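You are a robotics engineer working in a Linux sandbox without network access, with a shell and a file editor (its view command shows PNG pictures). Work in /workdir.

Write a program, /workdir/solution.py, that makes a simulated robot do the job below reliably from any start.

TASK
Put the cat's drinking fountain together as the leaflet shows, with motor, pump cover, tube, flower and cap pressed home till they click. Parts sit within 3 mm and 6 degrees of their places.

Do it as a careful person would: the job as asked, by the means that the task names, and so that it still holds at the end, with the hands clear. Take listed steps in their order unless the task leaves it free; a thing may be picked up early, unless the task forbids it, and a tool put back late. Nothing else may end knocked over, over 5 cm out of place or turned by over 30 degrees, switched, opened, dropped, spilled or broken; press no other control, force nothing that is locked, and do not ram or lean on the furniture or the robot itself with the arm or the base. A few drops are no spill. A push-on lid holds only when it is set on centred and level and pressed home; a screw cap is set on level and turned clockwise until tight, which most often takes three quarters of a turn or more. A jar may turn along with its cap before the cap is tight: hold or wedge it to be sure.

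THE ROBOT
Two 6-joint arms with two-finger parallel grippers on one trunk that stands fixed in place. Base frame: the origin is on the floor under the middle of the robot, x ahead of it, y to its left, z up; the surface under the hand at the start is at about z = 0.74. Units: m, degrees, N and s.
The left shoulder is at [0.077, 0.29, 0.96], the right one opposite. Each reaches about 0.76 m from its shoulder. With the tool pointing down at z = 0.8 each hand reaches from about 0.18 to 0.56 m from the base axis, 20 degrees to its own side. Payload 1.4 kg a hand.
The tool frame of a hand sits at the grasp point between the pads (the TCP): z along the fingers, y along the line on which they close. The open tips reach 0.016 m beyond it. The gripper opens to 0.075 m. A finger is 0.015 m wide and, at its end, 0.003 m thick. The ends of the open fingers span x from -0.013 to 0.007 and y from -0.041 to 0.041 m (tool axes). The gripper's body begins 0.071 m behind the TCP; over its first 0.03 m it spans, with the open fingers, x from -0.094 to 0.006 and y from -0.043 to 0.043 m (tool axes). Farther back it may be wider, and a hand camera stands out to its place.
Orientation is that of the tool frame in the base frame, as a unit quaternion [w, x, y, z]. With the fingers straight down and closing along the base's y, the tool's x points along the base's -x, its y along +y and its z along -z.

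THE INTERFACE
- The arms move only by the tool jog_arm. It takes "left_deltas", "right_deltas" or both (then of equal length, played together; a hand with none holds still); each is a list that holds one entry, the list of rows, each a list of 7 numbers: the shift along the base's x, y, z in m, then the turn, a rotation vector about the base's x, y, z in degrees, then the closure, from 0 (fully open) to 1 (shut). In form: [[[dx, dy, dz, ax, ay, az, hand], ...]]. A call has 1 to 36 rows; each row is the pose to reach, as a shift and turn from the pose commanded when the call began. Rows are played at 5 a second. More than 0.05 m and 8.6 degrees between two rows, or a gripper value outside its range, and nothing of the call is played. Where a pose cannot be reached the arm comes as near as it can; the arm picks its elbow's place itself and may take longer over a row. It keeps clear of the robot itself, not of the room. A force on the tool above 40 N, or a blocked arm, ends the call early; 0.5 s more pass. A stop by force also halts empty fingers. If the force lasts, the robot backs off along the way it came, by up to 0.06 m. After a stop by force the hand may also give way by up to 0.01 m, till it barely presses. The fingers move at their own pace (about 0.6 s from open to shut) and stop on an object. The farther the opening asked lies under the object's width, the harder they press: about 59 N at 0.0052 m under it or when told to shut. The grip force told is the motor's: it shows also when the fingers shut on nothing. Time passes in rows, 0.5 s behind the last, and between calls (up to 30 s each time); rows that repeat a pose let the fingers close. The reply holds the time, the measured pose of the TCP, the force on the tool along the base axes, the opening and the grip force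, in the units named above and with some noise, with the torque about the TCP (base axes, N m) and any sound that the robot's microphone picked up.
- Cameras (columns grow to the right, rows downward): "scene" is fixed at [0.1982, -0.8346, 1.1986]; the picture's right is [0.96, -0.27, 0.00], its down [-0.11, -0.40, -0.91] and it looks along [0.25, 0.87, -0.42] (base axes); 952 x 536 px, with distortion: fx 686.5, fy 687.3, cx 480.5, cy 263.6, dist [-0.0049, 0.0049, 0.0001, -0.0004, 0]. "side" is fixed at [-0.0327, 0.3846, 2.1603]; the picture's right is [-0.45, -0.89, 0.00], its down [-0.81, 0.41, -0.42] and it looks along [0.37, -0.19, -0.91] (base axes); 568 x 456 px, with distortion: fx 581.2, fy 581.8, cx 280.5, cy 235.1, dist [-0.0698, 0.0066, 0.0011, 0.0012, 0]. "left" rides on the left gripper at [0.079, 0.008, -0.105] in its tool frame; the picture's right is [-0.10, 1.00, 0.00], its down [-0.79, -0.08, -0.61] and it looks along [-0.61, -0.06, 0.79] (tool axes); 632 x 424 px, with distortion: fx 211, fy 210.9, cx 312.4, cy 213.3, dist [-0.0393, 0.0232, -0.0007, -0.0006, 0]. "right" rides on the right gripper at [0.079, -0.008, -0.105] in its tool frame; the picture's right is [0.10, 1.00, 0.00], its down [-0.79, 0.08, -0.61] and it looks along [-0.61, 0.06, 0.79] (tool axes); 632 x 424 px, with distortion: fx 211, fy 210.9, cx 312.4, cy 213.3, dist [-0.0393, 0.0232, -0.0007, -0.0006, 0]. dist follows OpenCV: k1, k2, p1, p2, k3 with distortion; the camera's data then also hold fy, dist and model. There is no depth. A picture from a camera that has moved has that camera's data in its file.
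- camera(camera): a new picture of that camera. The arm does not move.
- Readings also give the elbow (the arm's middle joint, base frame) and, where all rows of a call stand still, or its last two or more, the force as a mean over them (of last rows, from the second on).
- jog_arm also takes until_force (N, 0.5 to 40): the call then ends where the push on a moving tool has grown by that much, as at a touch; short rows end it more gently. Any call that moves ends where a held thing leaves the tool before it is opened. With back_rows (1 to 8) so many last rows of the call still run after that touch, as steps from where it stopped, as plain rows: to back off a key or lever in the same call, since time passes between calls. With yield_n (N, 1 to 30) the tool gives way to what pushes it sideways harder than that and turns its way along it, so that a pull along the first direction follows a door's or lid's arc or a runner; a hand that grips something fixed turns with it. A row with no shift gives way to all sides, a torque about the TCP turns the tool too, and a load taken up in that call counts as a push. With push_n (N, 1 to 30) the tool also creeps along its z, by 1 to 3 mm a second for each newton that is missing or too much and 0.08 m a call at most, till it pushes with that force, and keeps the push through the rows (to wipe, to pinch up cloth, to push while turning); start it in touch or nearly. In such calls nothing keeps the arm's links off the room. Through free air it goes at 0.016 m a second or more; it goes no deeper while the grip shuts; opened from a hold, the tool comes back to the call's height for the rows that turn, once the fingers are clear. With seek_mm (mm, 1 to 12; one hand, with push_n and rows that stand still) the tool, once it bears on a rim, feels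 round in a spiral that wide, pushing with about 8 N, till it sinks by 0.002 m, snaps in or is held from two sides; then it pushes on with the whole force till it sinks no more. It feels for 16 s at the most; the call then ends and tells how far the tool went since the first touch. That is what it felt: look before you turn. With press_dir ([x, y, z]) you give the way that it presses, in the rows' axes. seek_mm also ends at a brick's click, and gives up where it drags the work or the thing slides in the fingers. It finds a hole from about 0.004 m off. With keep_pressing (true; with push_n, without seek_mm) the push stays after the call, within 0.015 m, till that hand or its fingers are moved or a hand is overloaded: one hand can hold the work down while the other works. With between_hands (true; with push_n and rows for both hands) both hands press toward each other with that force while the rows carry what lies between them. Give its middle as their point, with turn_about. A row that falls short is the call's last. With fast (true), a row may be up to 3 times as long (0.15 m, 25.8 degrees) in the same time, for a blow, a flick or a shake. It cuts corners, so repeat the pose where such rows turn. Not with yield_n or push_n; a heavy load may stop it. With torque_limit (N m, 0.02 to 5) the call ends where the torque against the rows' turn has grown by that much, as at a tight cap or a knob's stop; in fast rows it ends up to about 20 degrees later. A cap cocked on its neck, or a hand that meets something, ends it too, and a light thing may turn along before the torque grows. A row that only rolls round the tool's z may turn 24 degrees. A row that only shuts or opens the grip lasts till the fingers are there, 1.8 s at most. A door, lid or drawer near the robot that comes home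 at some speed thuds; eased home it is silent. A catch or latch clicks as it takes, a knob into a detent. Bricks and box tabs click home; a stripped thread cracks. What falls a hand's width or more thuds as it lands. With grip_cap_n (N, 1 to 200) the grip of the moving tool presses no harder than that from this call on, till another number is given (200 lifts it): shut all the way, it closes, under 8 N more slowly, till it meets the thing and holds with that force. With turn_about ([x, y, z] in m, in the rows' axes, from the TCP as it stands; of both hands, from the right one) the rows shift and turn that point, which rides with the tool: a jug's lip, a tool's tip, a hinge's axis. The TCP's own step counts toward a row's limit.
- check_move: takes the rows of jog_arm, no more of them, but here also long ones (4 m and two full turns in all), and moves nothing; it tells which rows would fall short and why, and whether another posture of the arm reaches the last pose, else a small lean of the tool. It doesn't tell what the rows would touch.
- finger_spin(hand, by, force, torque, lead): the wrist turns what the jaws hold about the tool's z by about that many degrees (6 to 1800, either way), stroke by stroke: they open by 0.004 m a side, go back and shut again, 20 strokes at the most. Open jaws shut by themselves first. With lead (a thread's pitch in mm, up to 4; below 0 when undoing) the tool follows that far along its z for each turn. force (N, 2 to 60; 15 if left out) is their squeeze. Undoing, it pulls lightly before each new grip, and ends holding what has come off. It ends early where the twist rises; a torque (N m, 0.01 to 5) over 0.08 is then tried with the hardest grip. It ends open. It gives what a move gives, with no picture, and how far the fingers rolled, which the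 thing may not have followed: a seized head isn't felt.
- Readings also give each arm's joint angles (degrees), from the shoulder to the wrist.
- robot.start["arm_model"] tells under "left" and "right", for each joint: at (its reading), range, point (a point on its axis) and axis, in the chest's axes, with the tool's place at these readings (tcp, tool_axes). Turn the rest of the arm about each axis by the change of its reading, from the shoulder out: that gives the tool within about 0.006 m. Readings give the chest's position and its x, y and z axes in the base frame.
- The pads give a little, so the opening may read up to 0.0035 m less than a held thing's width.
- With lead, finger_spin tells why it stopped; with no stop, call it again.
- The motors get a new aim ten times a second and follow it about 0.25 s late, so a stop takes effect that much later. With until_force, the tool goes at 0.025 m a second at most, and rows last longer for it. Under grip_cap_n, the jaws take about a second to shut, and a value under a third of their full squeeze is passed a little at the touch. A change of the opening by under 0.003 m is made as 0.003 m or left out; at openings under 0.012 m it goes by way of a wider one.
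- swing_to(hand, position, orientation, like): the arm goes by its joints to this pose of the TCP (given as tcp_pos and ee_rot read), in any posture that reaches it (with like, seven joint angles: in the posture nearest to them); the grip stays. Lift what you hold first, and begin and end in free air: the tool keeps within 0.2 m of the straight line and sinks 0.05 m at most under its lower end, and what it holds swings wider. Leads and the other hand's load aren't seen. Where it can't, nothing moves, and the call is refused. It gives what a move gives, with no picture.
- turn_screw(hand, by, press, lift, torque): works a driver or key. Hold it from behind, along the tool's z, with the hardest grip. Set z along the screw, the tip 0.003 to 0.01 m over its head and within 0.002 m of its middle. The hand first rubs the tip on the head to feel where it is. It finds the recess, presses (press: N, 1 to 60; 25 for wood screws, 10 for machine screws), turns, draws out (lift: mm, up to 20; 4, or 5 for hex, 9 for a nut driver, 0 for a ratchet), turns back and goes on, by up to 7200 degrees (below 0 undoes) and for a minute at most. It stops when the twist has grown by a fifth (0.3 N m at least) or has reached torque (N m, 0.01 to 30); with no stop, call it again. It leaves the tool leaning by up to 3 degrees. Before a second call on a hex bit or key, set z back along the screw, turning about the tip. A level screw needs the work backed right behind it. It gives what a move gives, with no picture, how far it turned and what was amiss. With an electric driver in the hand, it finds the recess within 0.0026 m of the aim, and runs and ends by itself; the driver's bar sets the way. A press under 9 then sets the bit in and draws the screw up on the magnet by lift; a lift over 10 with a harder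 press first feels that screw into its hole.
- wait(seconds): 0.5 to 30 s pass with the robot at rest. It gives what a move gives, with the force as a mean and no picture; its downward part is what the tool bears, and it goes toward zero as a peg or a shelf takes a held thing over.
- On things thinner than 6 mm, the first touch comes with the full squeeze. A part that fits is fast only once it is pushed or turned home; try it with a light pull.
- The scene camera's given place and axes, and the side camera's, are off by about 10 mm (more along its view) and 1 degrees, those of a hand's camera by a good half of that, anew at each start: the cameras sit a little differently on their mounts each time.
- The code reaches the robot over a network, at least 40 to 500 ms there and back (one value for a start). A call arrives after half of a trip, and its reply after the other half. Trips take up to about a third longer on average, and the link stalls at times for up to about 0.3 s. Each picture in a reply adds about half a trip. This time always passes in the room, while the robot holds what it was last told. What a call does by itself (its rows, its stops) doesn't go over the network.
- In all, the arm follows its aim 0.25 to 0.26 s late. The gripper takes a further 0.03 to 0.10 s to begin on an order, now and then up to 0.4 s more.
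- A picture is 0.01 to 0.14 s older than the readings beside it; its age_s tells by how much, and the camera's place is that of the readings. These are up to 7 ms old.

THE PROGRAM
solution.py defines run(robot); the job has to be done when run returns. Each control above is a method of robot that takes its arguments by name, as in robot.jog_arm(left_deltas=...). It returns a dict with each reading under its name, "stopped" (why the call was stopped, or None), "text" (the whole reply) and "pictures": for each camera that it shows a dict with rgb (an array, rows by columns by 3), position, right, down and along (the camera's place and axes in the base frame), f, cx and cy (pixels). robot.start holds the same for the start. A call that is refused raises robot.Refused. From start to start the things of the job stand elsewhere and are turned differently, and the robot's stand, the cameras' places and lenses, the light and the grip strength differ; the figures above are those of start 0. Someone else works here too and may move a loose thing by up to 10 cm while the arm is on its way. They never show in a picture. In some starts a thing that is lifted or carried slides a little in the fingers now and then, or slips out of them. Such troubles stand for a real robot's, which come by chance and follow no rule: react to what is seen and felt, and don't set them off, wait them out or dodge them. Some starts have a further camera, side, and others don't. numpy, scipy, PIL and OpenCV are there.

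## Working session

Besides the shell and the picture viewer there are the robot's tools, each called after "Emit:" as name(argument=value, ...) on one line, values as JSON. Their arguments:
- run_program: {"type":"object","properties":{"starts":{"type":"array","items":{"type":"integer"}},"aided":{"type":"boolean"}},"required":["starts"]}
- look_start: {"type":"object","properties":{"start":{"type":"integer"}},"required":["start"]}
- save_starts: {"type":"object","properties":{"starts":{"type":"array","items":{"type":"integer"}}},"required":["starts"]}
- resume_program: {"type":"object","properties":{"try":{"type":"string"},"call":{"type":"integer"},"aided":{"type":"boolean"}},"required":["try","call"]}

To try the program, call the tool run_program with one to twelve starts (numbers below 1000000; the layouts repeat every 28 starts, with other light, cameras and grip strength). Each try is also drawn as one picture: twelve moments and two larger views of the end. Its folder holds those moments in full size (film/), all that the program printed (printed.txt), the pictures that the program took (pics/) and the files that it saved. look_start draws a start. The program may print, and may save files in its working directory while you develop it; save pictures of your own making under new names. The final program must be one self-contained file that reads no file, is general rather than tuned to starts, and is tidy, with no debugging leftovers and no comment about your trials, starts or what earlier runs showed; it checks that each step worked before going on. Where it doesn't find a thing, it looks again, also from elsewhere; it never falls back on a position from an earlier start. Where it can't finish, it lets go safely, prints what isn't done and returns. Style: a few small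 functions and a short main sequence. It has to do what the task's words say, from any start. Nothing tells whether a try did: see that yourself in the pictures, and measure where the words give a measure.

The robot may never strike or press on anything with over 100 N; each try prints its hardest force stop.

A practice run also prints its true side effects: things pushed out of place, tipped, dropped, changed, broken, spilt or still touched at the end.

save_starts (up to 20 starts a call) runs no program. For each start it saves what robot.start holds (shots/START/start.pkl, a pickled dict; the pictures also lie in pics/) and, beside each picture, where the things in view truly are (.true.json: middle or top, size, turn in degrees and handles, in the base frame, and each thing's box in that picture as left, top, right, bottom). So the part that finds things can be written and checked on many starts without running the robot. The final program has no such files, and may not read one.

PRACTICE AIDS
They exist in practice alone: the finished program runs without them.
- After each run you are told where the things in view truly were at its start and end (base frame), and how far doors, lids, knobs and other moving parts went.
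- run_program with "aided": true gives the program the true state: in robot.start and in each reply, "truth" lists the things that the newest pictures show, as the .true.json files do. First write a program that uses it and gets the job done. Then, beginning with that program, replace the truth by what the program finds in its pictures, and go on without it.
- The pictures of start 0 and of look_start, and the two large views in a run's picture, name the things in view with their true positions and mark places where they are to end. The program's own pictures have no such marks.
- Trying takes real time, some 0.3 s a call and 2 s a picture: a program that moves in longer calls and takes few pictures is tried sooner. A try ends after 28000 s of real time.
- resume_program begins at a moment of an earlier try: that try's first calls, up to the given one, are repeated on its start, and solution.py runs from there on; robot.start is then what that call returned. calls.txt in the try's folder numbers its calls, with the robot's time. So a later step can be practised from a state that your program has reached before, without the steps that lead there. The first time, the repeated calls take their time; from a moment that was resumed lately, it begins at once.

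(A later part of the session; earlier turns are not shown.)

```bash
cd /workdir/dev; ./q 038_start133 1085 1260 170 | grep -v "steer" | cut -c1-150 | head -150
```

```text
#1086 @r [0.3 -0.5 -0.4 -0.2 -0.1 -0.] h0.80 e[2.2 2. -0.9] f153.3/151 t1.2/2 basi 473/76
#1089 @r [0.2 -0.4 -0.5 -0.1 -0. 0.] h0.73 e[2.3 1.9 -0.9] f152.3/150 t0.7/3 basi 479/76
#1095 @r [-0.2 0.5 0.5 -0. -0.1 0.] h0.81 e[2.3 2.2 -1.5] f153.9/152 t0.5/3 basi 464/76
#1100 @r [-0.2 0.2 -0.3 -0.1 0. 0.] h0.85 e[1.9 2.1 -1.2] f152.6/150 t0.4/3 basi 476/77
#1100 SINK right 136 6
#1101 r sink [520.5 14.6 905.9] L[-2.1 0.2 -0.9] F 0.7 w 20.7 e[1.7 2.5 -0.8] f147.2/146 t0.3/3
#1102 r sink [522.9 16.7 905.3] L[-4.5 -1.9 -5.9] F 4.6 w 20.7 e[2.2 2.3 0.6] f146.8/146 t0.9/4
#1103 r sink [520.8 15.9 903.5] L[-13.9 -8.8 -14.3] F 7.7 w 20.7 e[3.3 2.2 1.6] f144.8/145 t0.2/4
#1104 r sink [520.5 16.9 902.5] L[-20.4 -14.3 -20.7] F 10.6 w 20.7 e[3.6 2.1 2.6] f143.9/145 t0.4/4
#1105 r unload [520.4 16.4 904.2] L[-9.6 -6.6 -10.5] F 5.7 w 20.7 e[2.7 1.6 0.9] f145.6/145 t0.3/4
#1106 r unload [521.7 17.4 905.7] L[-3.8 -2.8 -4.3] F 2.6 w 20.7 e[3.4 1.6 -0.7] f147.1/146 t0.6/4
#1107 r relax [524.1 18.6 905.2] L[-2.4 -1.2 -3.9] F 2.7 w 20.7 e[2.1 1.4 -0.2] f146.6/146 t0.2/3
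#1108 @r [-0. -0.6 1.2 0.2 -0.1 -0.] h0.76 e[2.2 2.9 -1.4] f147.8/146 t0.2/3 basi 452/73
#1109 r enter [522.9 17.7 907.1] L[-1.3 -0.8 -0.7] F -0.5 w 20.7 e[2.4 2.3 -2.1] f148.5/146 t0.8/3
#1114 @r [0.4 -0.2 -0.6 0. 0. -0.] h0.76 e[2.7 2.3 -1.3] f151.7/150 t0.4/3 basi 487/76
#1114 SINK right 136 6
#1115 r sink [519.2 15.8 906.3] L[-2.7 -1.1 -2.4] F 2.6 w 20.7 e[2.3 2.4 -1.3] f147.8/146 t0.6/4
#1116 r sink [521.2 17. 904.8] L[-4.7 -2.4 -6.8] F 6.4 w 20.7 e[2.2 3.1 0.1] f146.3/145 t1.5/5
#1117 r sink [519.2 14.7 903.6] L[-15.7 -8.9 -16.8] F 8.9 w 20.7 e[3.3 3.4 1.4] f145.0/145 t0.9/4
#1118 r sink [519.9 15.4 902.1] L[-22. -13.4 -22.2] F 12.2 w 20.7 e[3.6 3.7 2.8] f143.6/145 t1.2/5
#1119 r unload [520.7 17.1 904.] L[-13.1 -8.5 -12.] F 8.4 w 20.7 e[2.8 3. 0.9] f145.5/145 t1.3/5
#1120 r unload [519.2 14.8 905.2] L[-9. -4.5 -7.6] F 4.7 w 20.7 e[2.3 3.4 -0.2] f146.6/145 t0.8/4
#1121 r unload [519. 15.9 906.5] L[-3. -1.5 -2.5] F 1.1 w 20.7 e[2.5 3.3 -1.5] f147.9/146 t0.9/4
#1122 @r [-0.4 0.1 -0.5 -0.4 -0.4 0.] h0.92 e[3.5 3. -1.1] f147.5/146 t0.7/4 basi 478/74
#1123 r enter [516.1 14.3 907.1] L[-0.5 0.2 0.3] F -1.0 w 20.7 e[3.1 2.8 -1.1] f148.5/146 t0.2/3
#1125 @r [-0.3 0.4 0.1 0.2 -0.1 0.] h0.75 e[2.8 3.5 -1.3] f150.8/149 t0.8/3 basi 480/72
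#1128 @r [0.1 -0.2 -0.9 0.3 -0. 0.] h0.71 e[3. 3.2 -1.1] f149.5/148 t0.7/3 basi 514/68
#1128 SINK right 136 6
#1129 r sink [522.1 14.8 905.4] L[-2.1 -0.7 -2.2] F 3.0 w 20.7 e[2.4 4. -0.4] f146.9/146 t0.4/4
#1130 r sink [523.7 15.8 904.4] L[-3.7 -1.8 -4.7] F 5.7 w 20.7 e[2.8 3.8 0.4] f146.0/145 t0.9/4
#1131 r sink [520.5 14.2 902.8] L[-15.1 -10. -15.2] F 8.6 w 20.7 e[5. 2.6 2.2] f144.3/145 t0.1/4
#1132 r sink [520.5 14.3 901.4] L[-21.2 -14.1 -20.9] F 11.2 w 20.7 e[5.1 3.5 3.5] f142.9/145 t0.2/4
#1133 r unload [521.5 15.1 903.8] L[-9.7 -6.5 -9.7] F 6.2 w 20.7 e[3.9 2.7 1.] f145.4/145 t0.7/4
#1134 r unload [521.3 16. 905.2] L[-1.9 -2.3 -2.6] F 1.3 w 20.7 e[4.2 1.8 -0.3] f146.7/146 t0.5/4
#1135 @r [0.4 -0.3 1.3 -0.2 -0.1 -0.] h0.77 e[3.2 2.6 -1.6] f148.0/146 t0.4/4 basi 470/71
#1136 r enter [520.5 14.5 907.2] L[-0.6 -1.1 0.6] F -1.0 w 20.7 e[2.5 2.8 -2.2] f148.7/146 t0.3/3
#1140 @r [-0.2 0. -1.1 -0.4 -0.2 0.] h0.77 e[2.9 2.6 -0.5] f151.0/149 t0.8/2 basi 490/75
#1140 SINK right 136 6
#1141 r sink [518.8 17.3 905.3] L[-2.9 -0.5 -1.3] F 3.1 w 20.7 e[3.5 2.9 -0.3] f146.7/146 t0.3/3
#1142 r sink [520.5 18.2 904.1] L[-4.7 -1.4 -5.6] F 5.6 w 20.7 e[3.5 3.9 0.7] f145.7/145 t0.9/4
#1143 r sink [519.4 16.8 902.7] L[-15.8 -8.3 -15.] F 8.6 w 20.7 e[3.6 4.3 2.2] f144.3/145 t0.7/4
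#1144 r sink [519.2 17.6 901.4] L[-22.7 -13.9 -21.5] F 12.9 w 20.7 e[4.9 4.5 3.5] f142.9/145 t0.5/4
#1145 r unload [519.5 17.8 903.3] L[-13.1 -7.3 -10.8] F 7.1 w 20.7 e[3.6 3.3 1.6] f144.8/145 t0.5/4
#1146 r unload [519.7 18.1 905.2] L[-4.4 -1.6 -2.8] F 2.7 w 20.7 e[3.4 3. -0.3] f146.7/146 t0.6/4
#1147 r relax [521.7 18.3 905.4] L[-2. -0.2 -3.1] F 1.9 w 20.7 e[2.4 3.9 -0.5] f146.9/146 t0.2/3
#1148 @r [-0.2 0.5 0.7 -0.5 -0.1 0.] h0.81 e[3. 2.6 -1.1] f147.5/146 t0.1/3 basi 462/76
#1149 r enter [520.1 18.8 907.5] L[-0.6 -0.1 -0.6] F -0.2 w 20.7 e[3.4 1.8 -1.4] f148.9/147 t0.4/3
#1152 @r [-0.2 0.1 -0.4 -0.2 -0.2 0.] h0.73 e[3.1 2.8 -0.8] f151.3/150 t0.8/3 basi 467/75
#1152 SINK right 136 6
#1153 r sink [522.7 17.3 905.7] L[-1.6 0.4 -1.8] F 1.7 w 20.7 e[3.2 3. -0.7] f147.1/146 t0.6/3
#1154 r sink [525.7 19.4 904.1] L[-4.7 -1.7 -6.] F 5.0 w 20.7 e[3. 2.8 0.8] f145.7/145 t0.4/4
#1155 r sink [523.1 18.7 903.] L[-15.7 -10.3 -16.4] F 8.8 w 20.7 e[4.8 2.5 1.9] f144.5/145 t0.3/3
#1156 r unload [523.6 18.9 904.5] L[-8.9 -5.5 -9.] F 5.3 w 20.7 e[4.1 2.3 0.4] f146.0/145 t0.4/4
#1157 r unload [523.4 19.2 905.3] L[-2.7 -1.7 -3.] F 0.8 w 20.7 e[4.4 2. -0.5] f146.9/146 t0.4/3
#1158 @r [0.5 -0.3 0.4 -0.2 0.1 -0.] h0.85 e[3.2 2.9 -0.8] f147.2/146 t0.3/3 basi 455/80
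#1159 r enter [522.2 17.4 906.2] L[-1. -0.2 0.4] F 0.2 w 20.7 e[3. 3.4 -1.2] f147.6/146 t0.7/3
#1162 @r [-0.2 0.3 -1.1 -0. 0. 0.] h0.77 e[3. 2.9 -0.2] f150.6/149 t0.7/2 basi 490/75
#1164 @r [0. -0. 0.1 -0. 0.1 -0.] h0.77 e[2.7 2.4 0.1] f151.4/150 t0.3/3 basi 522/77
#1164 SINK right 136 6
#1165 r sink [514.9 11.5 905.8] L[0.1 0.6 1.2] F 0.8 w 20.7 e[2.5 2.8 0.1] f147.3/146 t0.3/3
#1166 r sink [516. 12.6 900.9] L[-1. -0.5 0.4] F 0.6 w 20.7 e[3.4 2.7 -0.] f142.5/141 t0.3/3
#1167 r sink [515.8 12.3 897.8] L[-0.8 -0.2 0.4] F 0.8 w 20.7 e[2.6 2. 0.2] f139.3/139 t0.3/3
#1168 r sink [516.8 13.6 897.3] L[-1.8 -1.5 -1.6] F 2.9 w 20.7 e[3.5 1.7 0.6] f138.9/138 t0.6/4
#1169 r sink [517.9 13.8 896.9] L[-3. -1.7 -3.7] F 4.6 w 20.7 e[3.3 2.4 0.9] f138.5/138 t0.9/4
#1170 r sink [514.7 12.4 895.2] L[-10.1 -7.3 -10.8] F 6.5 w 20.7 e[3.7 1.9 1.7] f136.7/137 t0.4/4
#1171 r unload [517.8 13.3 897.4] L[-3.1 -1.3 -2.5] F 2.8 w 20.7 e[2.5 3. 0.5] f139.0/138 t0.7/4
#1172 @r [0. 0.1 1.5 -0.3 -0.1 0.] h0.81 e[2.4 2.7 -1.] f140.4/138 t0.4/4 basi 495/81
#1172 RELEASE right 32
#1173 r set_fingers [517.7 12.9 898.] L[-3. -0.8 -1.7] F 1.0 w 31.6 e[0.5 2.2 -0.2] f139.6/138 t0.4/0
#1174 r release [515. 11.6 917.2] L[-0.2 0.6 2.1] F -0.7 w 31.6 
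#1174 CHECK_SEAT right
#1175 @r [0.2 -0.2 -0.9 0.2 0.1 0.] basi 529/72
#1175 seated cap off [-0.1 1.1 3.] ([0.878, 0.895], 0, 22.0) 94.0 check 40/0.84 1.0 [-0.1 0.4 1. 0.6 -0.2 0.] due 2
#1175 SEARCH 
#1175 PRESS_ON cap[523.9 18.3 884.2]
#1177 r travel [305.3 -412.4 972.] L[-0.7 -1.1 0.1] F 0.2 w 31.6 
#1178 l travel [518.5 24.2 944.5] L[0.7 -3.5 0.4] F -0.9 w 25.0 
#1179 l set_fingers [519.5 23.9 944.4] L[-1. 0.3 0.1] F -0.7 w 12.9 
#1180 @l [0.7 -0.4 -0.6 -0.2 0.5 -0.] basi 472/65
#1182 @l [0. 1. 0.3 -0.8 0.4 0.] basi 487/68
#1185 @l [-0.1 -0.8 -0.6 -0.1 0.1 -0.] basi 477/61
#1190 @l [-0.3 -0.3 0. -0.1 0. 0.] basi 505/55
#1195 @l [0.1 0.3 0.5 -0.5 0.1 0.] basi 505/63
#1196 l set_fingers [518.5 21.1 915.4] L[-0.7 3.4 0.5] F -0.4 w 3.9 
#1196 PRESS left
#1197 l press [517.4 21.3 912.9] L[0.4 3.2 0.5] F 0.7 w 3.9 
#1198 l press [519.8 21.4 912.3] L[-2. 3.2 -1.3] F 2.6 w 4.1 
#1199 l press [521.2 20.7 911.9] L[-3.4 3.9 -3.4] F 5.2 w 4.1 
#1200 l press [518.3 22. 910.6] L[-10. 7.7 -8.1] F 7.8 w 4.1 
#1201 l press [518.2 23.2 909.8] L[-14.4 9. -11.5] F 9.9 w 4.1 
#1202 l press [518.1 23. 908.7] L[-17.8 11.2 -14.2] F 11.7 w 4.1 
#1203 l press [518. 22.8 907.2] L[-21. 13.1 -16.4] F 14.1 w 4.1 
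#1204 l press [515.5 22.8 905.4] L[-23.2 15.7 -18.9] F 16.6 w 4.1 heard: snap
#1205 l press [515.5 23.7 904.5] L[-26.5 16.9 -21.7] F 18.7 w 4.1 
#1206 l press [514.7 24. 902.9] L[-29.3 18.6 -24.1] F 20.2 w 4.1 
#1207 l press [513.5 24.1 901.3] L[-30.2 19.6 -25.7] F 22.6 w 4.1 
#1208 l press [512.9 23.5 898.9] L[-33.7 22.3 -27.2] F 23.7 w 4.1 
#1209 l press [512.8 24.5 896.3] L[-34.9 22.1 -27.6] F 24.4 w 3.9 
#1210 l unload [518.4 21.7 906.7] L[-13.2 9.8 -14.8] F 13.3 w 3.9 
#1211 l unload [517.9 21.8 908.2] L[-7.9 7.1 -8.3] F 7.8 w 3.9 
#1212 l unload [519.8 21.4 909.8] L[-2.7 3.6 -2.6] F 3.9 w 3.9 
#1213 l relax [522.9 18.1 910.2] L[-3.1 3.3 -3.] F 3.1 w 3.9 
#1214 l press_on [520.7 19.2 914.3] L[-0.9 2.2 0.9] F -0.8 w 3.9 
#1215 l set_fingers [521.1 20. 914.7] L[-1.3 1.4 0.5] F 0.3 w 11.9 
#1216 l press_on [520.4 19.6 924.] L[-0.6 1.9 2.4] F -1.2 w 11.9 
#1216 CHECK_SEAT left
#1217 @l [0.3 0.7 0.1 -0.2 0.1 0.] basi 485/68
#1217 seated cap off [0.1 0.4 1.] ([0.877, 0.893], 0, 22.0) 94.0 check 38/0.78 0.4 [-0. 0.1 0.4 1.5 1.6 -0.] due 1
#1217 SEARCH 
#1217 PRESS_ON cap[522.6 17.2 884.2]
#1218 l travel [518.7 20.8 945.2] L[-1.4 0.5 2.] F -0.1 w 11.9 
#1219 l set_fingers [518.3 20.7 944.7] L[0.4 0.1 0.5] F 0.1 w 11.9 
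#1220 @l [0.1 0.3 0.3 -0.3 0. 0.] basi 474/70
#1222 @l [-0. 0.1 -0.3 -0.1 0.1 0.] basi 473/69
#1228 @l [-0.3 -0.7 0. -0.1 -0. -0.] basi 504/68
#1230 @l [0.1 -0.1 0.7 -0.1 -0. -0.] basi 503/69
#1231 l set_fingers [518.6 19.2 917.3] L[-0.8 0.6 -0.7] F -0.6 w 4.1 
#1231 PRESS left
#1232 l press [518.1 18.5 916.3] L[-0.2 1.3 -2.2] F 0.9 w 4.1 
#1233 l press [517.7 19.3 913.2] L[0.2 0.5 -1.7] F 1.0 w 4.1 
#1234 l press [519.9 17.9 912.2] L[-2. 1.9 -3.1] F 3.0 w 4.1 
#1235 l press [521.3 17.9 911.2] L[-3.5 2. -4.5] F 5.7 w 4.1 
#1236 l press [516.1 19.2 910.4] L[-8.8 6.4 -10.2] F 5.2 w 4.1 
#1237 l press [518.5 17.7 909.8] L[-9.8 7.2 -11.6] F 8.6 w 4.1 
#1238 l press [518.8 18.1 908.6] L[-16.5 10.3 -15.1] F 11.4 w 4.1 
#1239 l press [518.1 17.7 907.4] L[-21.2 13.6 -18.5] F 14.2 w 4.1 
#1240 l press [516.9 18.1 906.4] L[-25. 16.1 -21.9] F 16.3 w 4.1 
#1241 l press [517.3 18.9 905.7] L[-29.1 17.3 -25.1] F 18.7 w 4.1 
#1242 l press [512.8 22.1 902.8] L[-28.9 16.5 -26.5] F 20.9 w 4.1 
#1243 l press [512.6 21.2 901.9] L[-30.2 18.2 -28.8] F 24.5 w 4.1 
#1244 l press [511.6 21.5 898.1] L[-35.6 21.3 -29.6] F 24.8 w 4.1 
#1245 l unload [516.8 19.8 907.8] L[-12.1 7.3 -15.] F 12.1 w 4.1 
#1246 l unload [517.1 19.3 909.3] L[-6.4 4.5 -8.6] F 7.0 w 4.1 
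#1247 l unload [519. 18.3 910.7] L[-1.9 2. -3.6] F 1.4 w 4.1 
#1248 l press_on [517.4 19.5 915.7] L[-0.3 0.8 -0.6] F -0.6 w 4.1 
#1249 l set_fingers [516.4 20. 914.9] L[0.7 0.3 0.2] F 0.2 w 12.1 
#1250 l press_on [515.6 19.8 925.5] L[1.5 0.5 0.6] F -0.9 w 12.1 
#1250 CHECK_SEAT left
#1251 @l [-0. 0.3 -0.4 0. 0.1 0.] basi 501/66
#1251 seated cap off [0.1 0.5 0.] ([0.876, 0.892], 0, 22.0) 94.0 check 38/0.80 0.2 [0. 0.3 -0. 0.9 -1.1 0.] due 1
#1251 SEARCH 
#1251 PRESS_ON cap[522.9 17.3 884.2]
#1252 l travel [520.4 19.2 947.2] L[-0.7 0.9 -1.7] F -0.5 w 12.1 
#1253 l set_fingers [520.4 19.2 947.4] L[0. 0. -0.2] F 0.0 w 12.1 
#1254 @l [0. -0.2 0.7 -0. 0.3 -0.] basi 459/70
#1256 @l [-0.1 -0. -1. 0.3 0. -0.] basi 485/62
#1258 @l [-0.2 -0.2 0.2 -0. -0. 0.] basi 506/66
#1259 l set_fingers [517.9 20. 917.8] L[1.2 -0.7 -0.7] F 0.0 w 3.7 
#1259 PRESS left
#1260 l press [517.3 20.2 914.5] L[1.8 -0.9 0.1] F 1.0 w 3.7 
```

```bash
cd /workdir/dev; cat wrap.py | head -220; cat q
```

```text
# development wrapper: logs every call for offline replay, and prints errors against the truth
import os,sys,pickle,time,zlib,traceback,functools
os.environ.setdefault('OMP_NUM_THREADS','1');os.environ.setdefault('OPENBLAS_NUM_THREADS','1')
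import numpy as np,cv2
cv2.setNumThreads(1)
np.set_printoptions(precision=1,suppress=True,linewidth=200)
NAMES={'fountain basin':'basin','pump motor':'motor','pump rotor':'rotor','pump cover':'pump cover','pump sleeve':'sleeve','riser tube':'tube','mineral cartridge':'cartridge','level float':'float','filter holder':'filter holder','carbon filter':'filter','drinking dish':'dish','flower spout':'flower','bubbler cap':'cap'}
class End(BaseException): pass
def read(path):
    with open(path,'rb') as f:
        while True:
            try: yield pickle.load(f)
            except EOFError: return
class Proxy:
    def __init__(s,robot,replay=None,upto=None,out='log.pkl'):
        s.r=robot;s.n=0;s.upto=upto;s.old=read(replay) if replay else None
        s.f=open(out,'wb') if out else None;s.truth=[];s.Refused=robot.Refused if robot else RuntimeError
        s.start=next(s.old)[2] if replay else robot.start;s.rec('start',{},s.start)
    def rec(s,name,kw,o):
        if s.f: pickle.dump((name,kw,o),s.f);s.f.flush()
        s.o=o
        if o.get('truth'): s.truth=o['truth']
    def __getattr__(s,name):
        def call(**kw):
            s.n+=1
            if s.old and (s.upto is None or s.n<=s.upto):
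                e=next(s.old,None)
                if e is None or e[0]!=name: raise End('replay ends at %d: %s'%(s.n,e and e[0]))
                o=e[2]
            elif s.r is None: raise End('upto')
            else: o=getattr(s.r,name)(**kw)
            s.rec(name,kw,o);return o
        return call
def instrument(F,P,out):
    def say(*a): print('#%d'%P.n,*a,file=out,flush=True)
    def true(t):
        c=[u for u in P.truth if NAMES.get(u['name'])==t.kind.name]
        return min(c,key=lambda u:np.linalg.norm(1000*np.array(u['centre'])-t.middle)) if c else None
    def terr(t):
        u=true(t);return 1000*np.array(u['centre'])-t.middle if u else np.full(3,np.nan)
    S={}
    def heldinfo(arm):
        w=S.get('w');t=arm.held
        if not(t and w and w.fountain):return ''
        u,b=true(t),true(w.basin)
        if not(u and b):return ''
        est=F.Thing(t.kind,arm.tool@arm.grip)
        d=(1000*(np.array(u['centre'])-b['centre'])-(est.middle-w.basin.middle))
        return 'relerr %s foot %.1f/%.0f tilt %.1f/%d'%(d,est.pose[2,3]-740,1000*u['foot_top_z'][0]-740,np.degrees(np.arccos(min(1,est.pose[2,2]))),u['tilt'])
    mv=F.Arm.move
    def move(arm,*a,**k):
        try: return mv(arm,*a,**k)
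        finally:
            ex=[l[:150] for l in arm.reply['text'].split('\n') if not l.startswith(('left_','right_','chest','time_s','stops so','left joints','right joints'))]
            say('   jog',arm.hand[0],sys._getframe(2 if sys._getframe(1).f_code.co_name in('nudge','rise','bear') else 1).f_code.co_name,arm.tool[:3,3],'lag',arm.lag,'F %.1f w %.1f'%(arm.push,arm.width),heldinfo(arm),*ex)
    F.Arm.move=move
    ft=F.fit;fits=[]
    def fit(view,bodies,*a,**k):
        before=[b.things[0].pose for b in bodies];r=ft(view,bodies,*a,**k)
        who=sys._getframe(1).f_code.co_name
        if who=='match':S['shares']={b.things[0]:F.overall({t:r[t] for t in b.things}) for b in bodies}
        if who=='fitted' and sys._getframe(1).f_locals['swivel']==0 and sys._getframe(1).f_locals['play'][0]<2 and not sys._getframe(1).f_locals['slide']:view.arm.held_share=r[bodies[0].things[0]].share
        if who=='check_seat':
            t=bodies[0].things[0];S['check']=(t,r[t],F.norm(np.cross(t.middle-F.Thing(t.kind,before[0]).middle,F.unit(t.middle-view.eye))),F.step_between(before[0],t.pose))
        return r
    F.fit=fit
    mt=F.Workplace.match
    def match(w,view):
        S['w']=w;S['view']=view;t0=view.tool;mt(w,view);a=view.arm
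        say('  look',a.hand[0],'corr',F.step_between(t0,view.tool),'held %.2f'%getattr(a,'held_share',0) if a.held else '',heldinfo(a),' '.join('%s %d/%.0f'%(t.kind.name[-6:][:4],c,100*s) for t,(c,s) in S.get('shares',{}).items() if c>0 and (s<.7 or t.kind is F.BASIN)))
    F.Workplace.match=match
    wa=F.Workplace.watch
    def watch(w,arm,own):
        v=wa(w,arm,own);say('  watch',heldinfo(arm));return v
    F.Workplace.watch=watch
    lo=F.Workplace.lose
    def lose(w,t):
        say('LOSE',t.kind.name,t.middle,'true off',terr(t));lo(w,t)
    F.Workplace.lose=lose
    fo=F.Workplace.follow
    def follow(w,view,group,*a):
        p=group[0].middle;r=fo(w,view,group,*a);say('  follow',group[0].kind.name,p,'->',group[0].middle,r,'true off',terr(group[0]));return r
    F.Workplace.follow=follow
    def traced(name,after=None):
        fn=getattr(F,name,None)
        if fn is None:return
        def short(a):
            if isinstance(a,F.Thing):return '%s%s'%(a.kind.name,a.middle)
            if isinstance(a,F.Kind):return a.name
            if isinstance(a,F.Arm):return a.hand
            if isinstance(a,np.ndarray):return str(a) if a.size<7 else str(a.reshape(-1,4,4)[0,:3,3]) if a.shape[-2:]==(4,4) else ''
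            return '' if hasattr(a,'fountain') else str(a)[:60]
        def g(*a,**k):
            say(name.upper(),*map(short,a))
            try:r=fn(*a,**k)
            except F.Trouble as e:
                if not hasattr(e,'said'):e.said=1;say('TROUBLE',type(e).__name__,e)
                raise
            if after:after(r,*a)
            return r
        setattr(F,name,g)
    def aft_survey(r,w,*a):say(' map',len(w.things),[k.name for k in w.missing()],' '.join('%s%s'%(t.kind.name[-6:],terr(t)[:2].round()) for t in w.things),[a.error for a in w.arms])
    def aft_move(m,w,t,*a):
        if m:
            T=t.pose@m.grasp;say(' plan',m.arm.hand,'lean %.0f r %.0f'%(F.angle_of(-m.grasp[2,0],-m.grasp[2,2]),np.linalg.norm((T[:3,3]-m.arm.base)[:2])),'joints',m.arm.joints_for(T).round(),'to',m.place[:3,3],m.is_seat)
        else: say(' no plan')
    def aft_insert(r,w,*a):
        t,*c=S['check'];u=true(t);say(' seated' if t in w.fountain else ' ASTRAY',t.kind.name,'off',terr(t)-terr(w.basin),u and (u['foot_top_z'],u['tilt'],u['yaw']),true(w.basin) and true(w.basin)['yaw'],'check %d/%.2f %.1f'%(*c[0],c[1]),c[2],'due',w.clicks_due)
    traced('survey',aft_survey);traced('next_move',aft_move);traced('insert');traced('check_seat',aft_insert)
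    traced('examine',lambda r,w,t:say(' examined',t.kind.name,t.tilt,'true',true(t) and true(t)['tilt'],terr(t)));traced('search')
    for n in('pick','put_down','slide_basin','enter','sink','press','come_to_watch','release','let_go','drag','press_on','rescue','check_seated','fetch','clear'):traced(n)
    return S
def main(robot,replay=None,upto=None,job=None):
    import fountain as F
    __import__('shutil').copy('/workdir/dev/fountain.py','used.txt');P=Proxy(robot,replay,upto);out=open('trace.txt','w');instrument(F,P,out);t=time.time()
    try: job(F,P) if job else F.run(P)
    except Exception: traceback.print_exc(file=out);print(traceback.format_exc().split('\n')[-2])
    out.flush();print('calls',P.n,'real %.0f cpu %.0f'%(time.time()-t,time.process_time()))
#!/bin/bash
# q RUN from to : compact trace
./p $1 $2 $3 400 | sed 's/ jog / /;s/relerr /e/;s/ tilt / t/;s/ foot / f/;s/ lag / L/;s/ look / @/;s/ corr / /;s/ held / h/' | cut -c1-${4:-125}
```

```bash
cd /workdir; cat src/b_parts*
```

```text
# ---------------------------------------------------------------- the parts

# How a picture changes from inside an edge to outside it (brightness and two hues), on a rim's near and far side.
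EITHER, DARKER, LIGHTER, WARMER = (0, 0, 0), (-1, 0, 0), (1, 0, 0), (-.2, 1, 1)
FOOT, TOP, RIDGE, HOLLOW = (EITHER, EITHER), (DARKER, EITHER), (DARKER, DARKER), (LIGHTER, LIGHTER)
# A solid is a ring or a square frame; a rim is an edge that shows in pictures, or a ring of so many dots.
Solid = namedtuple('Solid', 'colour inner outer low high x y square', defaults=(0, 0, False))
Rim = namedtuple('Rim', 'radius height sides x y shape dots', defaults=(0, 0, 'round', 0))


@dataclass(frozen=True, eq=False)
class Kind:
    name: str
    solids: list
    rims: list
    width: float = 0        # across the place where it is gripped
    grip: float = 0         # how far over its foot the fingertips stay
    mouth: float = 0        # height of its foot over the table when it meets its seat
    home: float = 0         # the same when it is home
    proud: float = 4.5      # how far over that it may seem to be once it has gone in
    drop: float = 0         # how far over that it is let go, where the fingers have no room
    seats: tuple = ((0, 0),)
    faces: tuple = ()       # if it clicks home: the heights at which fingertips can press on it, with their opening
    turns: tuple = (0,)     # turns about the upright that colour alone does not tell apart
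    tilts: tuple = (0,)     # how it rests on the table: as it is laid out, then as it may after a fall
    under: float = 0        # how far over the table the fingertips stay when it is upside down
    underside: tuple = ()   # rims that show only after a fall
    mark: tuple = ()        # the height of the end that has a dark ring, that ring's radius and a plain one's

    @property
    def radius(self):
        return max(solid.outer for solid in self.solids)

    @property
    def height(self):
        return max(solid.high for solid in self.solids)

    @property
    def steady(self):
        """By how many degrees it may lean and still be sure to settle on its foot."""
        return .4 * angle_of(max(solid.outer for solid in self.solids if solid.low == 0), self.height / 2)

    @property
    def tumbles(self):
        """Whether it may come to rest another way up than it is laid out and fitted."""
        return self.tilts[0] == 0 and len(self.tilts) > 1

    @property
    def square(self):
        return self.solids[0].square

    @property
    def clicks(self):
        return bool(self.faces)


CORNERS = ((38, 38), (-38, 38), (-38, -38), (38, -38))
BASIN = Kind(
    'basin',
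    [Solid('teal', 75.8, 79.5, 0, 69.5, square=True), Solid('teal', 0, 79.5, 0, 8, square=True),
     Solid('teal', 20.6, 24.5, 7, 14.3), Solid('teal', 14.9, 17.9, 7, 16.3, 50), Solid('teal', 0, 2.9, 7, 48, -50)],
    [Rim(79.5, 1.9, FOOT, shape='square'), Rim(77.42, 68.51, (LIGHTER, WARMER), shape='bead'),
     Rim(21.42, 12.76, HOLLOW), Rim(24.4, 14.62, RIDGE), Rim(24.43, 7.99, HOLLOW), Rim(19.96, 8.51, RIDGE),
     Rim(14.7, 16.7, HOLLOW, 50), Rim(17.91, 16.66, RIDGE, 50), Rim(17.21, 7.44, HOLLOW, 50),
     Rim(14.55, 8.11, RIDGE, 50), Rim(2.38, 49.41, RIDGE, -50)],
    width=4, grip=50, turns=(0, 90, 180, 270))
MOTOR = Kind(
    'motor', [Solid('black', 6.9, 19.78, 0, 24), Solid('black', 6.9, 16.5, 23, 30)],
    [Rim(19.53, .38, HOLLOW), Rim(19.83, 23.53, (EITHER, LIGHTER)), Rim(16.4, 28.96, (DARKER, LIGHTER)),
     Rim(6.83, 29.16, HOLLOW)],
    width=40, grip=12, mouth=14.5, home=8, faces=((29.5, 20),), tilts=(0, 90, 180), under=12, mark=(30, 4, 12))
ROTOR = Kind(
    'rotor', [Solid('pale', 0, 11.34, 16.5, 29), Solid('black', 0, 6.04, 0, 17)],
    [Rim(6.02, .23, HOLLOW), Rim(11.48, 18.04, RIDGE), Rim(11.5, 28.74, RIDGE, shape='blades')],
    width=23, grip=20, mouth=38, home=20.5, turns=(0, 15, 30), tilts=(0, 74, 180), under=4)
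COVER = Kind(
    'pump cover', [Solid('grey', 0, 19.87, 0, 22), Solid('grey', 3.2, 5.85, 21, 34)],
    [Rim(19.88, -.06, FOOT), Rim(19.8, 21.37, TOP), Rim(5.88, 22.05, HOLLOW), Rim(5.85, 32.96, TOP),
     Rim(3.15, 34.11, HOLLOW)],
    width=40, grip=8, mouth=49.5, home=32, faces=((22, 22),), tilts=(0, 90, 141), under=18,
    underside=(Rim(16.9, 0, FOOT),))
SLEEVE = Kind(
    'sleeve', [Solid('blue', 20.6, 27.92, 0, 32)],
    [Rim(28.01, .31, FOOT), Rim(27.82, 31.69, TOP), Rim(20.59, 31.92, HOLLOW)],
    width=56, grip=17, mouth=54, home=14.8, tilts=(0, 90), underside=(Rim(20.6, 0, FOOT),))
TUBE = Kind(
    'tube', [Solid('pale', 6.3, 9.01, 2, 76), Solid('white', 6.3, 14, 0, 3)],
    [Rim(13.93, .7, RIDGE), Rim(14.07, 2.87, RIDGE), Rim(8.88, 75.14, TOP), Rim(6.06, 76.16, HOLLOW),
     Rim(7.2, 0, FOOT)],
    width=18, grip=50, mouth=66, home=54, faces=((3, 22.5), (76, 10)), tilts=(94, 0))
CARTRIDGE = Kind(
    'cartridge', [Solid('beige', 0, 13.95, 0, 42)],
    [Rim(13.94, 1.09, FOOT), Rim(13.67, 41.09, TOP)],
    width=28, grip=32, mouth=16.3, home=8, proud=5.5, seats=((50, 0),), tilts=(0, 90, 180), under=15,
    mark=(42, 7.5, 11.5))
FLOAT = Kind(
    'float', [Solid('red', 3.6, 12.77, 0, 18)],
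    [Rim(12.77, .02, FOOT), Rim(12.78, 17.52, TOP), Rim(3.5, 17.83, HOLLOW)],
    width=26, grip=8, mouth=48, home=8, drop=25, seats=((-50, 0),), tilts=(0, 90), underside=(Rim(3.5, 0, FOOT),))
HOLDER = Kind(
    'filter holder',
    [Solid('pale', 70.5, 75.4, 0, 18, square=True), Solid('white', 75, 80, 10.5, 13, square=True),
     Solid('white', 0, 75, 0, 3, square=True), Solid('white', 10, 14, 2, 26.6)]
    + [Solid('white', 21.6, 24.5, 2, 7, x, y) for x, y in CORNERS],
    [Rim(80.21, 13.2, FOOT, shape='square'), Rim(75.54, 18.34, RIDGE, shape='square'),
     Rim(70.6, 18.35, HOLLOW, shape='square'), Rim(9.9, 26.56, HOLLOW), Rim(13.93, 26.19, TOP),
     Rim(13.67, 2.47, HOLLOW)]
    + [rim._replace(x=x, y=y) for x, y in CORNERS
       for rim in (Rim(21.61, 7.43, HOLLOW), Rim(24.64, 7.37, RIDGE), Rim(14.99, 2.64, HOLLOW, dots=8))],
    width=28, grip=10, mouth=130, home=59)
FILTER = Kind(
    'filter', [Solid('white', 0, 17.8, 0, 16.7), Solid('green', 0, 20.6, 0, 16.6)],
    [Rim(20.55, .73, FOOT), Rim(20.52, 16.56, TOP), Rim(17.8, 16.46, RIDGE)],
    width=42, grip=7, mouth=66.5, home=62, seats=CORNERS, tilts=(0, 90, 180), under=4, mark=(16.6, 19.3, 10))
DISH = Kind(
    'dish',
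    [Solid('grey', 78, 80, 0, 21, square=True), Solid('grey', 0, 80, 0, 17.7, square=True),
     Solid('grey', 10, 13.97, 17, 35)],
    [Rim(79.86, 20.43, FOOT, shape='square'), Rim(79.84, .01, FOOT, shape='square'), Rim(10.02, 35.22, HOLLOW),
     Rim(13.94, 34.58, TOP), Rim(50.14, 17.35, HOLLOW, dots=16), Rim(62.17, 17.33, HOLLOW, dots=24)],
    width=28, grip=21, mouth=116, home=72.7, proud=1.7)
FLOWER = Kind(
    'flower', [Solid('white', 0, 26.5, 15, 18.6), Solid('white', 0, 13.24, 0, 16), Solid('white', 0, 5.35, 18, 26.7)],
    [Rim(27.98, 18.29, FOOT, shape='petals'), Rim(5.51, 26.4, TOP), Rim(5.42, 18.85, HOLLOW)],
    width=11, grip=20, mouth=130, home=117.6, proud=6.3, faces=((18.6, 17),), turns=(0, 15, 30), tilts=(0, 47, 180),
    under=13, underside=(Rim(13.24, 0, FOOT), Rim(9.2, 0, FOOT), Rim(27.98, 15, FOOT, shape='petals')))
CAP = Kind(
    'cap', [Solid('yellow', 0, 10.75, 0, 15.5)],
    [Rim(10.71, .19, FOOT), Rim(10.68, 15.37, TOP)],
    width=22, grip=4.5, mouth=144, home=136, faces=((15.5, 4),), tilts=(0, 90, 180), under=4,
    underside=(Rim(5.5, 0, FOOT),), mark=(0, 3, 8.3))
STEPS = [MOTOR, ROTOR, COVER, SLEEVE, TUBE, CARTRIDGE, FLOAT, HOLDER] + [FILTER] * 4 + [DISH, FLOWER, CAP]


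@dataclass(eq=False)
class Thing:
    kind: Kind
    pose: np.ndarray        # of the middle of its foot, z along its axis
    failed: tuple = ()      # the arms and the tool's orientations with which it could not be taken
    doubtful: bool = False  # whether it may lie another way up than it is taken to
    misses: int = 0         # how many pictures in a row should have shown it and did not

    @property
    def middle(self):
        return apply(self.pose, np.array([0, 0, self.kind.height / 2]))

    @property
    def tilt(self):
        return min(self.kind.tilts, key=lambda tilt: abs(np.cos(np.radians(tilt)) - self.pose[2, 2]))

    @property
    def lying(self):
        return 0 < self.tilt < 180

    @property
    def upturned(self):
        return self.tilt > 120

    def edges(self, eye):
        """Its edges, in its own frame, for an eye there: points, directions along and outward, sides."""
        rims = self.kind.rims
        if self.tilt > 0:
            rims = [rim for rim in rims if rim.shape != 'blades'] + [*self.kind.underside]
        pieces = [rim_points(rim, eye) for rim in rims] + [flank_points(solid, eye) for solid in self.kind.solids]
        points, along, outward, sides = map(np.concatenate, zip(*pieces))
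        return points, along, outward, sides * (self.pose[2, 2] > .6)


def spread(solid, flat):
    """How far points (x, y) lie from a solid's axis, in its own sense: round or square."""
    x, y = flat[..., 0] - solid.x, flat[..., 1] - solid.y
    return np.maximum(abs(x), abs(y)) if solid.square else np.hypot(x, y)


def outside(solid, points):
    """How far points (in the thing's frame) lie outside a solid, taken without its hole."""
    return np.maximum(spread(solid, points) - solid.outer, abs(points[..., 2] - (solid.low + solid.high) / 2)
                      - (solid.high - solid.low) / 2)


def resting(kind, tilt=0):
    """The pose of a part that rests on the table with its middle over the origin."""
    pose = turn('y', tilt) @ shift(z=-kind.height / 2)
    corners = np.array([(solid.outer, 0, z) for solid in kind.solids for z in (solid.low, solid.high)])
    return raised(pose, TABLE - apply(pose, corners)[:, 2].min())


def hits(solid, points, eye, slack):
    """Which lines of sight from the points to the eye pass through the solid, shrunk by slack."""
    way = eye - points
    way = np.where(abs(way) < 1e-6, 1e-6, way)
    reach = solid.outer - slack
    a = ([solid.x - reach, solid.y - reach, solid.low + slack] - points) / way
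    b = ([solid.x + reach, solid.y + reach, solid.high - slack] - points) / way
    first, last = np.maximum(np.minimum(a, b).max(1), 0), np.minimum(np.maximum(a, b).min(1), 1)
    nearest = (([solid.x, solid.y] - points[:, :2]) * way[:, :2]).sum(1) / (way[:, :2] ** 2).sum(1)
    at_first, at_last, at_nearest = (spread(solid, points + way * t[:, None])
                                     for t in (first, last, np.clip(nearest, first, last)))
    inside_hole = np.maximum(at_first, at_last) < solid.inner + slack if solid.inner else False
    return (last > first) & (solid.square | (at_nearest < reach)) & ~np.asarray(inside_hole)


def rim_points(rim, eye):
    """Points along a rim with their outward directions."""
    radius, spacing = rim.radius, 2.5
    if rim.shape in ('square', 'bead'):
        along = np.arange(10 - radius, radius - 9, spacing)
        outward, sides = np.tile([1.0, 0, 0], (len(along), 1)), 4
        points = np.c_[np.full(len(along), radius), along, 0 * along]
    elif rim.shape == 'petals':
        arc = np.radians(np.arange(-40, 41, 16))
        outward, sides = np.c_[np.cos(arc), np.sin(arc), 0 * arc], 8
        points = 10 * outward + [radius - 10, 0, 0]
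    elif rim.shape == 'blades':
        along, face = np.tile([5.5, 7, 8.5, 10], 2), np.repeat([1.0, -1], 4)
        outward, sides = np.c_[0 * face, face, 0 * face], 8
        points = np.c_[along, .7 * face, 0 * face]
    elif rim.dots:
        arc = np.radians(np.arange(0, 360 * (norm(eye) < (400 if rim.dots > 8 else 260)), 60))
        outward, sides = np.c_[np.cos(arc), np.sin(arc), 0 * arc], rim.dots
        points = (2 if rim.dots > 8 else 1.4) * outward + [radius, 0, 0]
    else:
        outward, sides = np.array([[1.0, 0, 0]]), max(12, int(2 * np.pi * radius / spacing))
        points = radius * outward
    turns = turn('z', (np.arange(sides) + (rim.shape == 'petals') / 2) * 360 / sides)
    points = apply(turns, points).reshape(-1, 3) + [rim.x, rim.y, rim.height]
    outward = apply(turns, outward).reshape(-1, 3)
    along = np.cross([0, 0, 1], outward)
    if rim.shape == 'bead':
        upward = unit(np.cross(along, eye - points))
        points = points + 1.8 * upward * np.sign(upward[:, 2:])
    near = (outward * (eye - points)).sum(1, keepdims=True) > 0
    return points, along, outward, np.where(near, *rim.sides)


def flank_points(solid, eye):
    """Points along the two lines where a round solid's wall turns away from the eye."""
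    toward = eye[:2] - [solid.x, solid.y]
    heights = np.arange(solid.low + 2.5, solid.high - 1, 1.8)
    if solid.square or norm(toward) < 1.2 * solid.outer or len(heights) < 4:
        heights = heights[:0]
    spread_by = np.arccos(min(1, solid.outer / (norm(toward) + 1e-9)))
    arc = np.repeat(np.arctan2(toward[1], toward[0]) + np.array([spread_by, -spread_by]), len(heights))
    outward = np.c_[np.cos(arc), np.sin(arc), 0 * arc]
    points = solid.outer * outward + np.c_[solid.x + 0 * arc, solid.y + 0 * arc, np.tile(heights, 2)]
    return points, 0 * points + [0, 0, 1], outward, 0 * points


def hidden(points, eye, things, owner=None):
    """Which points the things hide from the eye."""
    behind = np.zeros(len(points), bool)
    rays = unit(points - eye)
    for thing in things:
        near = norm(np.cross(rays, thing.middle - eye), axis=1) < 1.5 * thing.kind.radius + thing.kind.height / 2
        if near.any():
            frame, slack = inv(thing.pose), .6 if thing is owner else -.5
            for solid in thing.kind.solids:
                behind[near] |= hits(solid, apply(frame, points[near]), apply(frame, eye), slack)
    return behind
```

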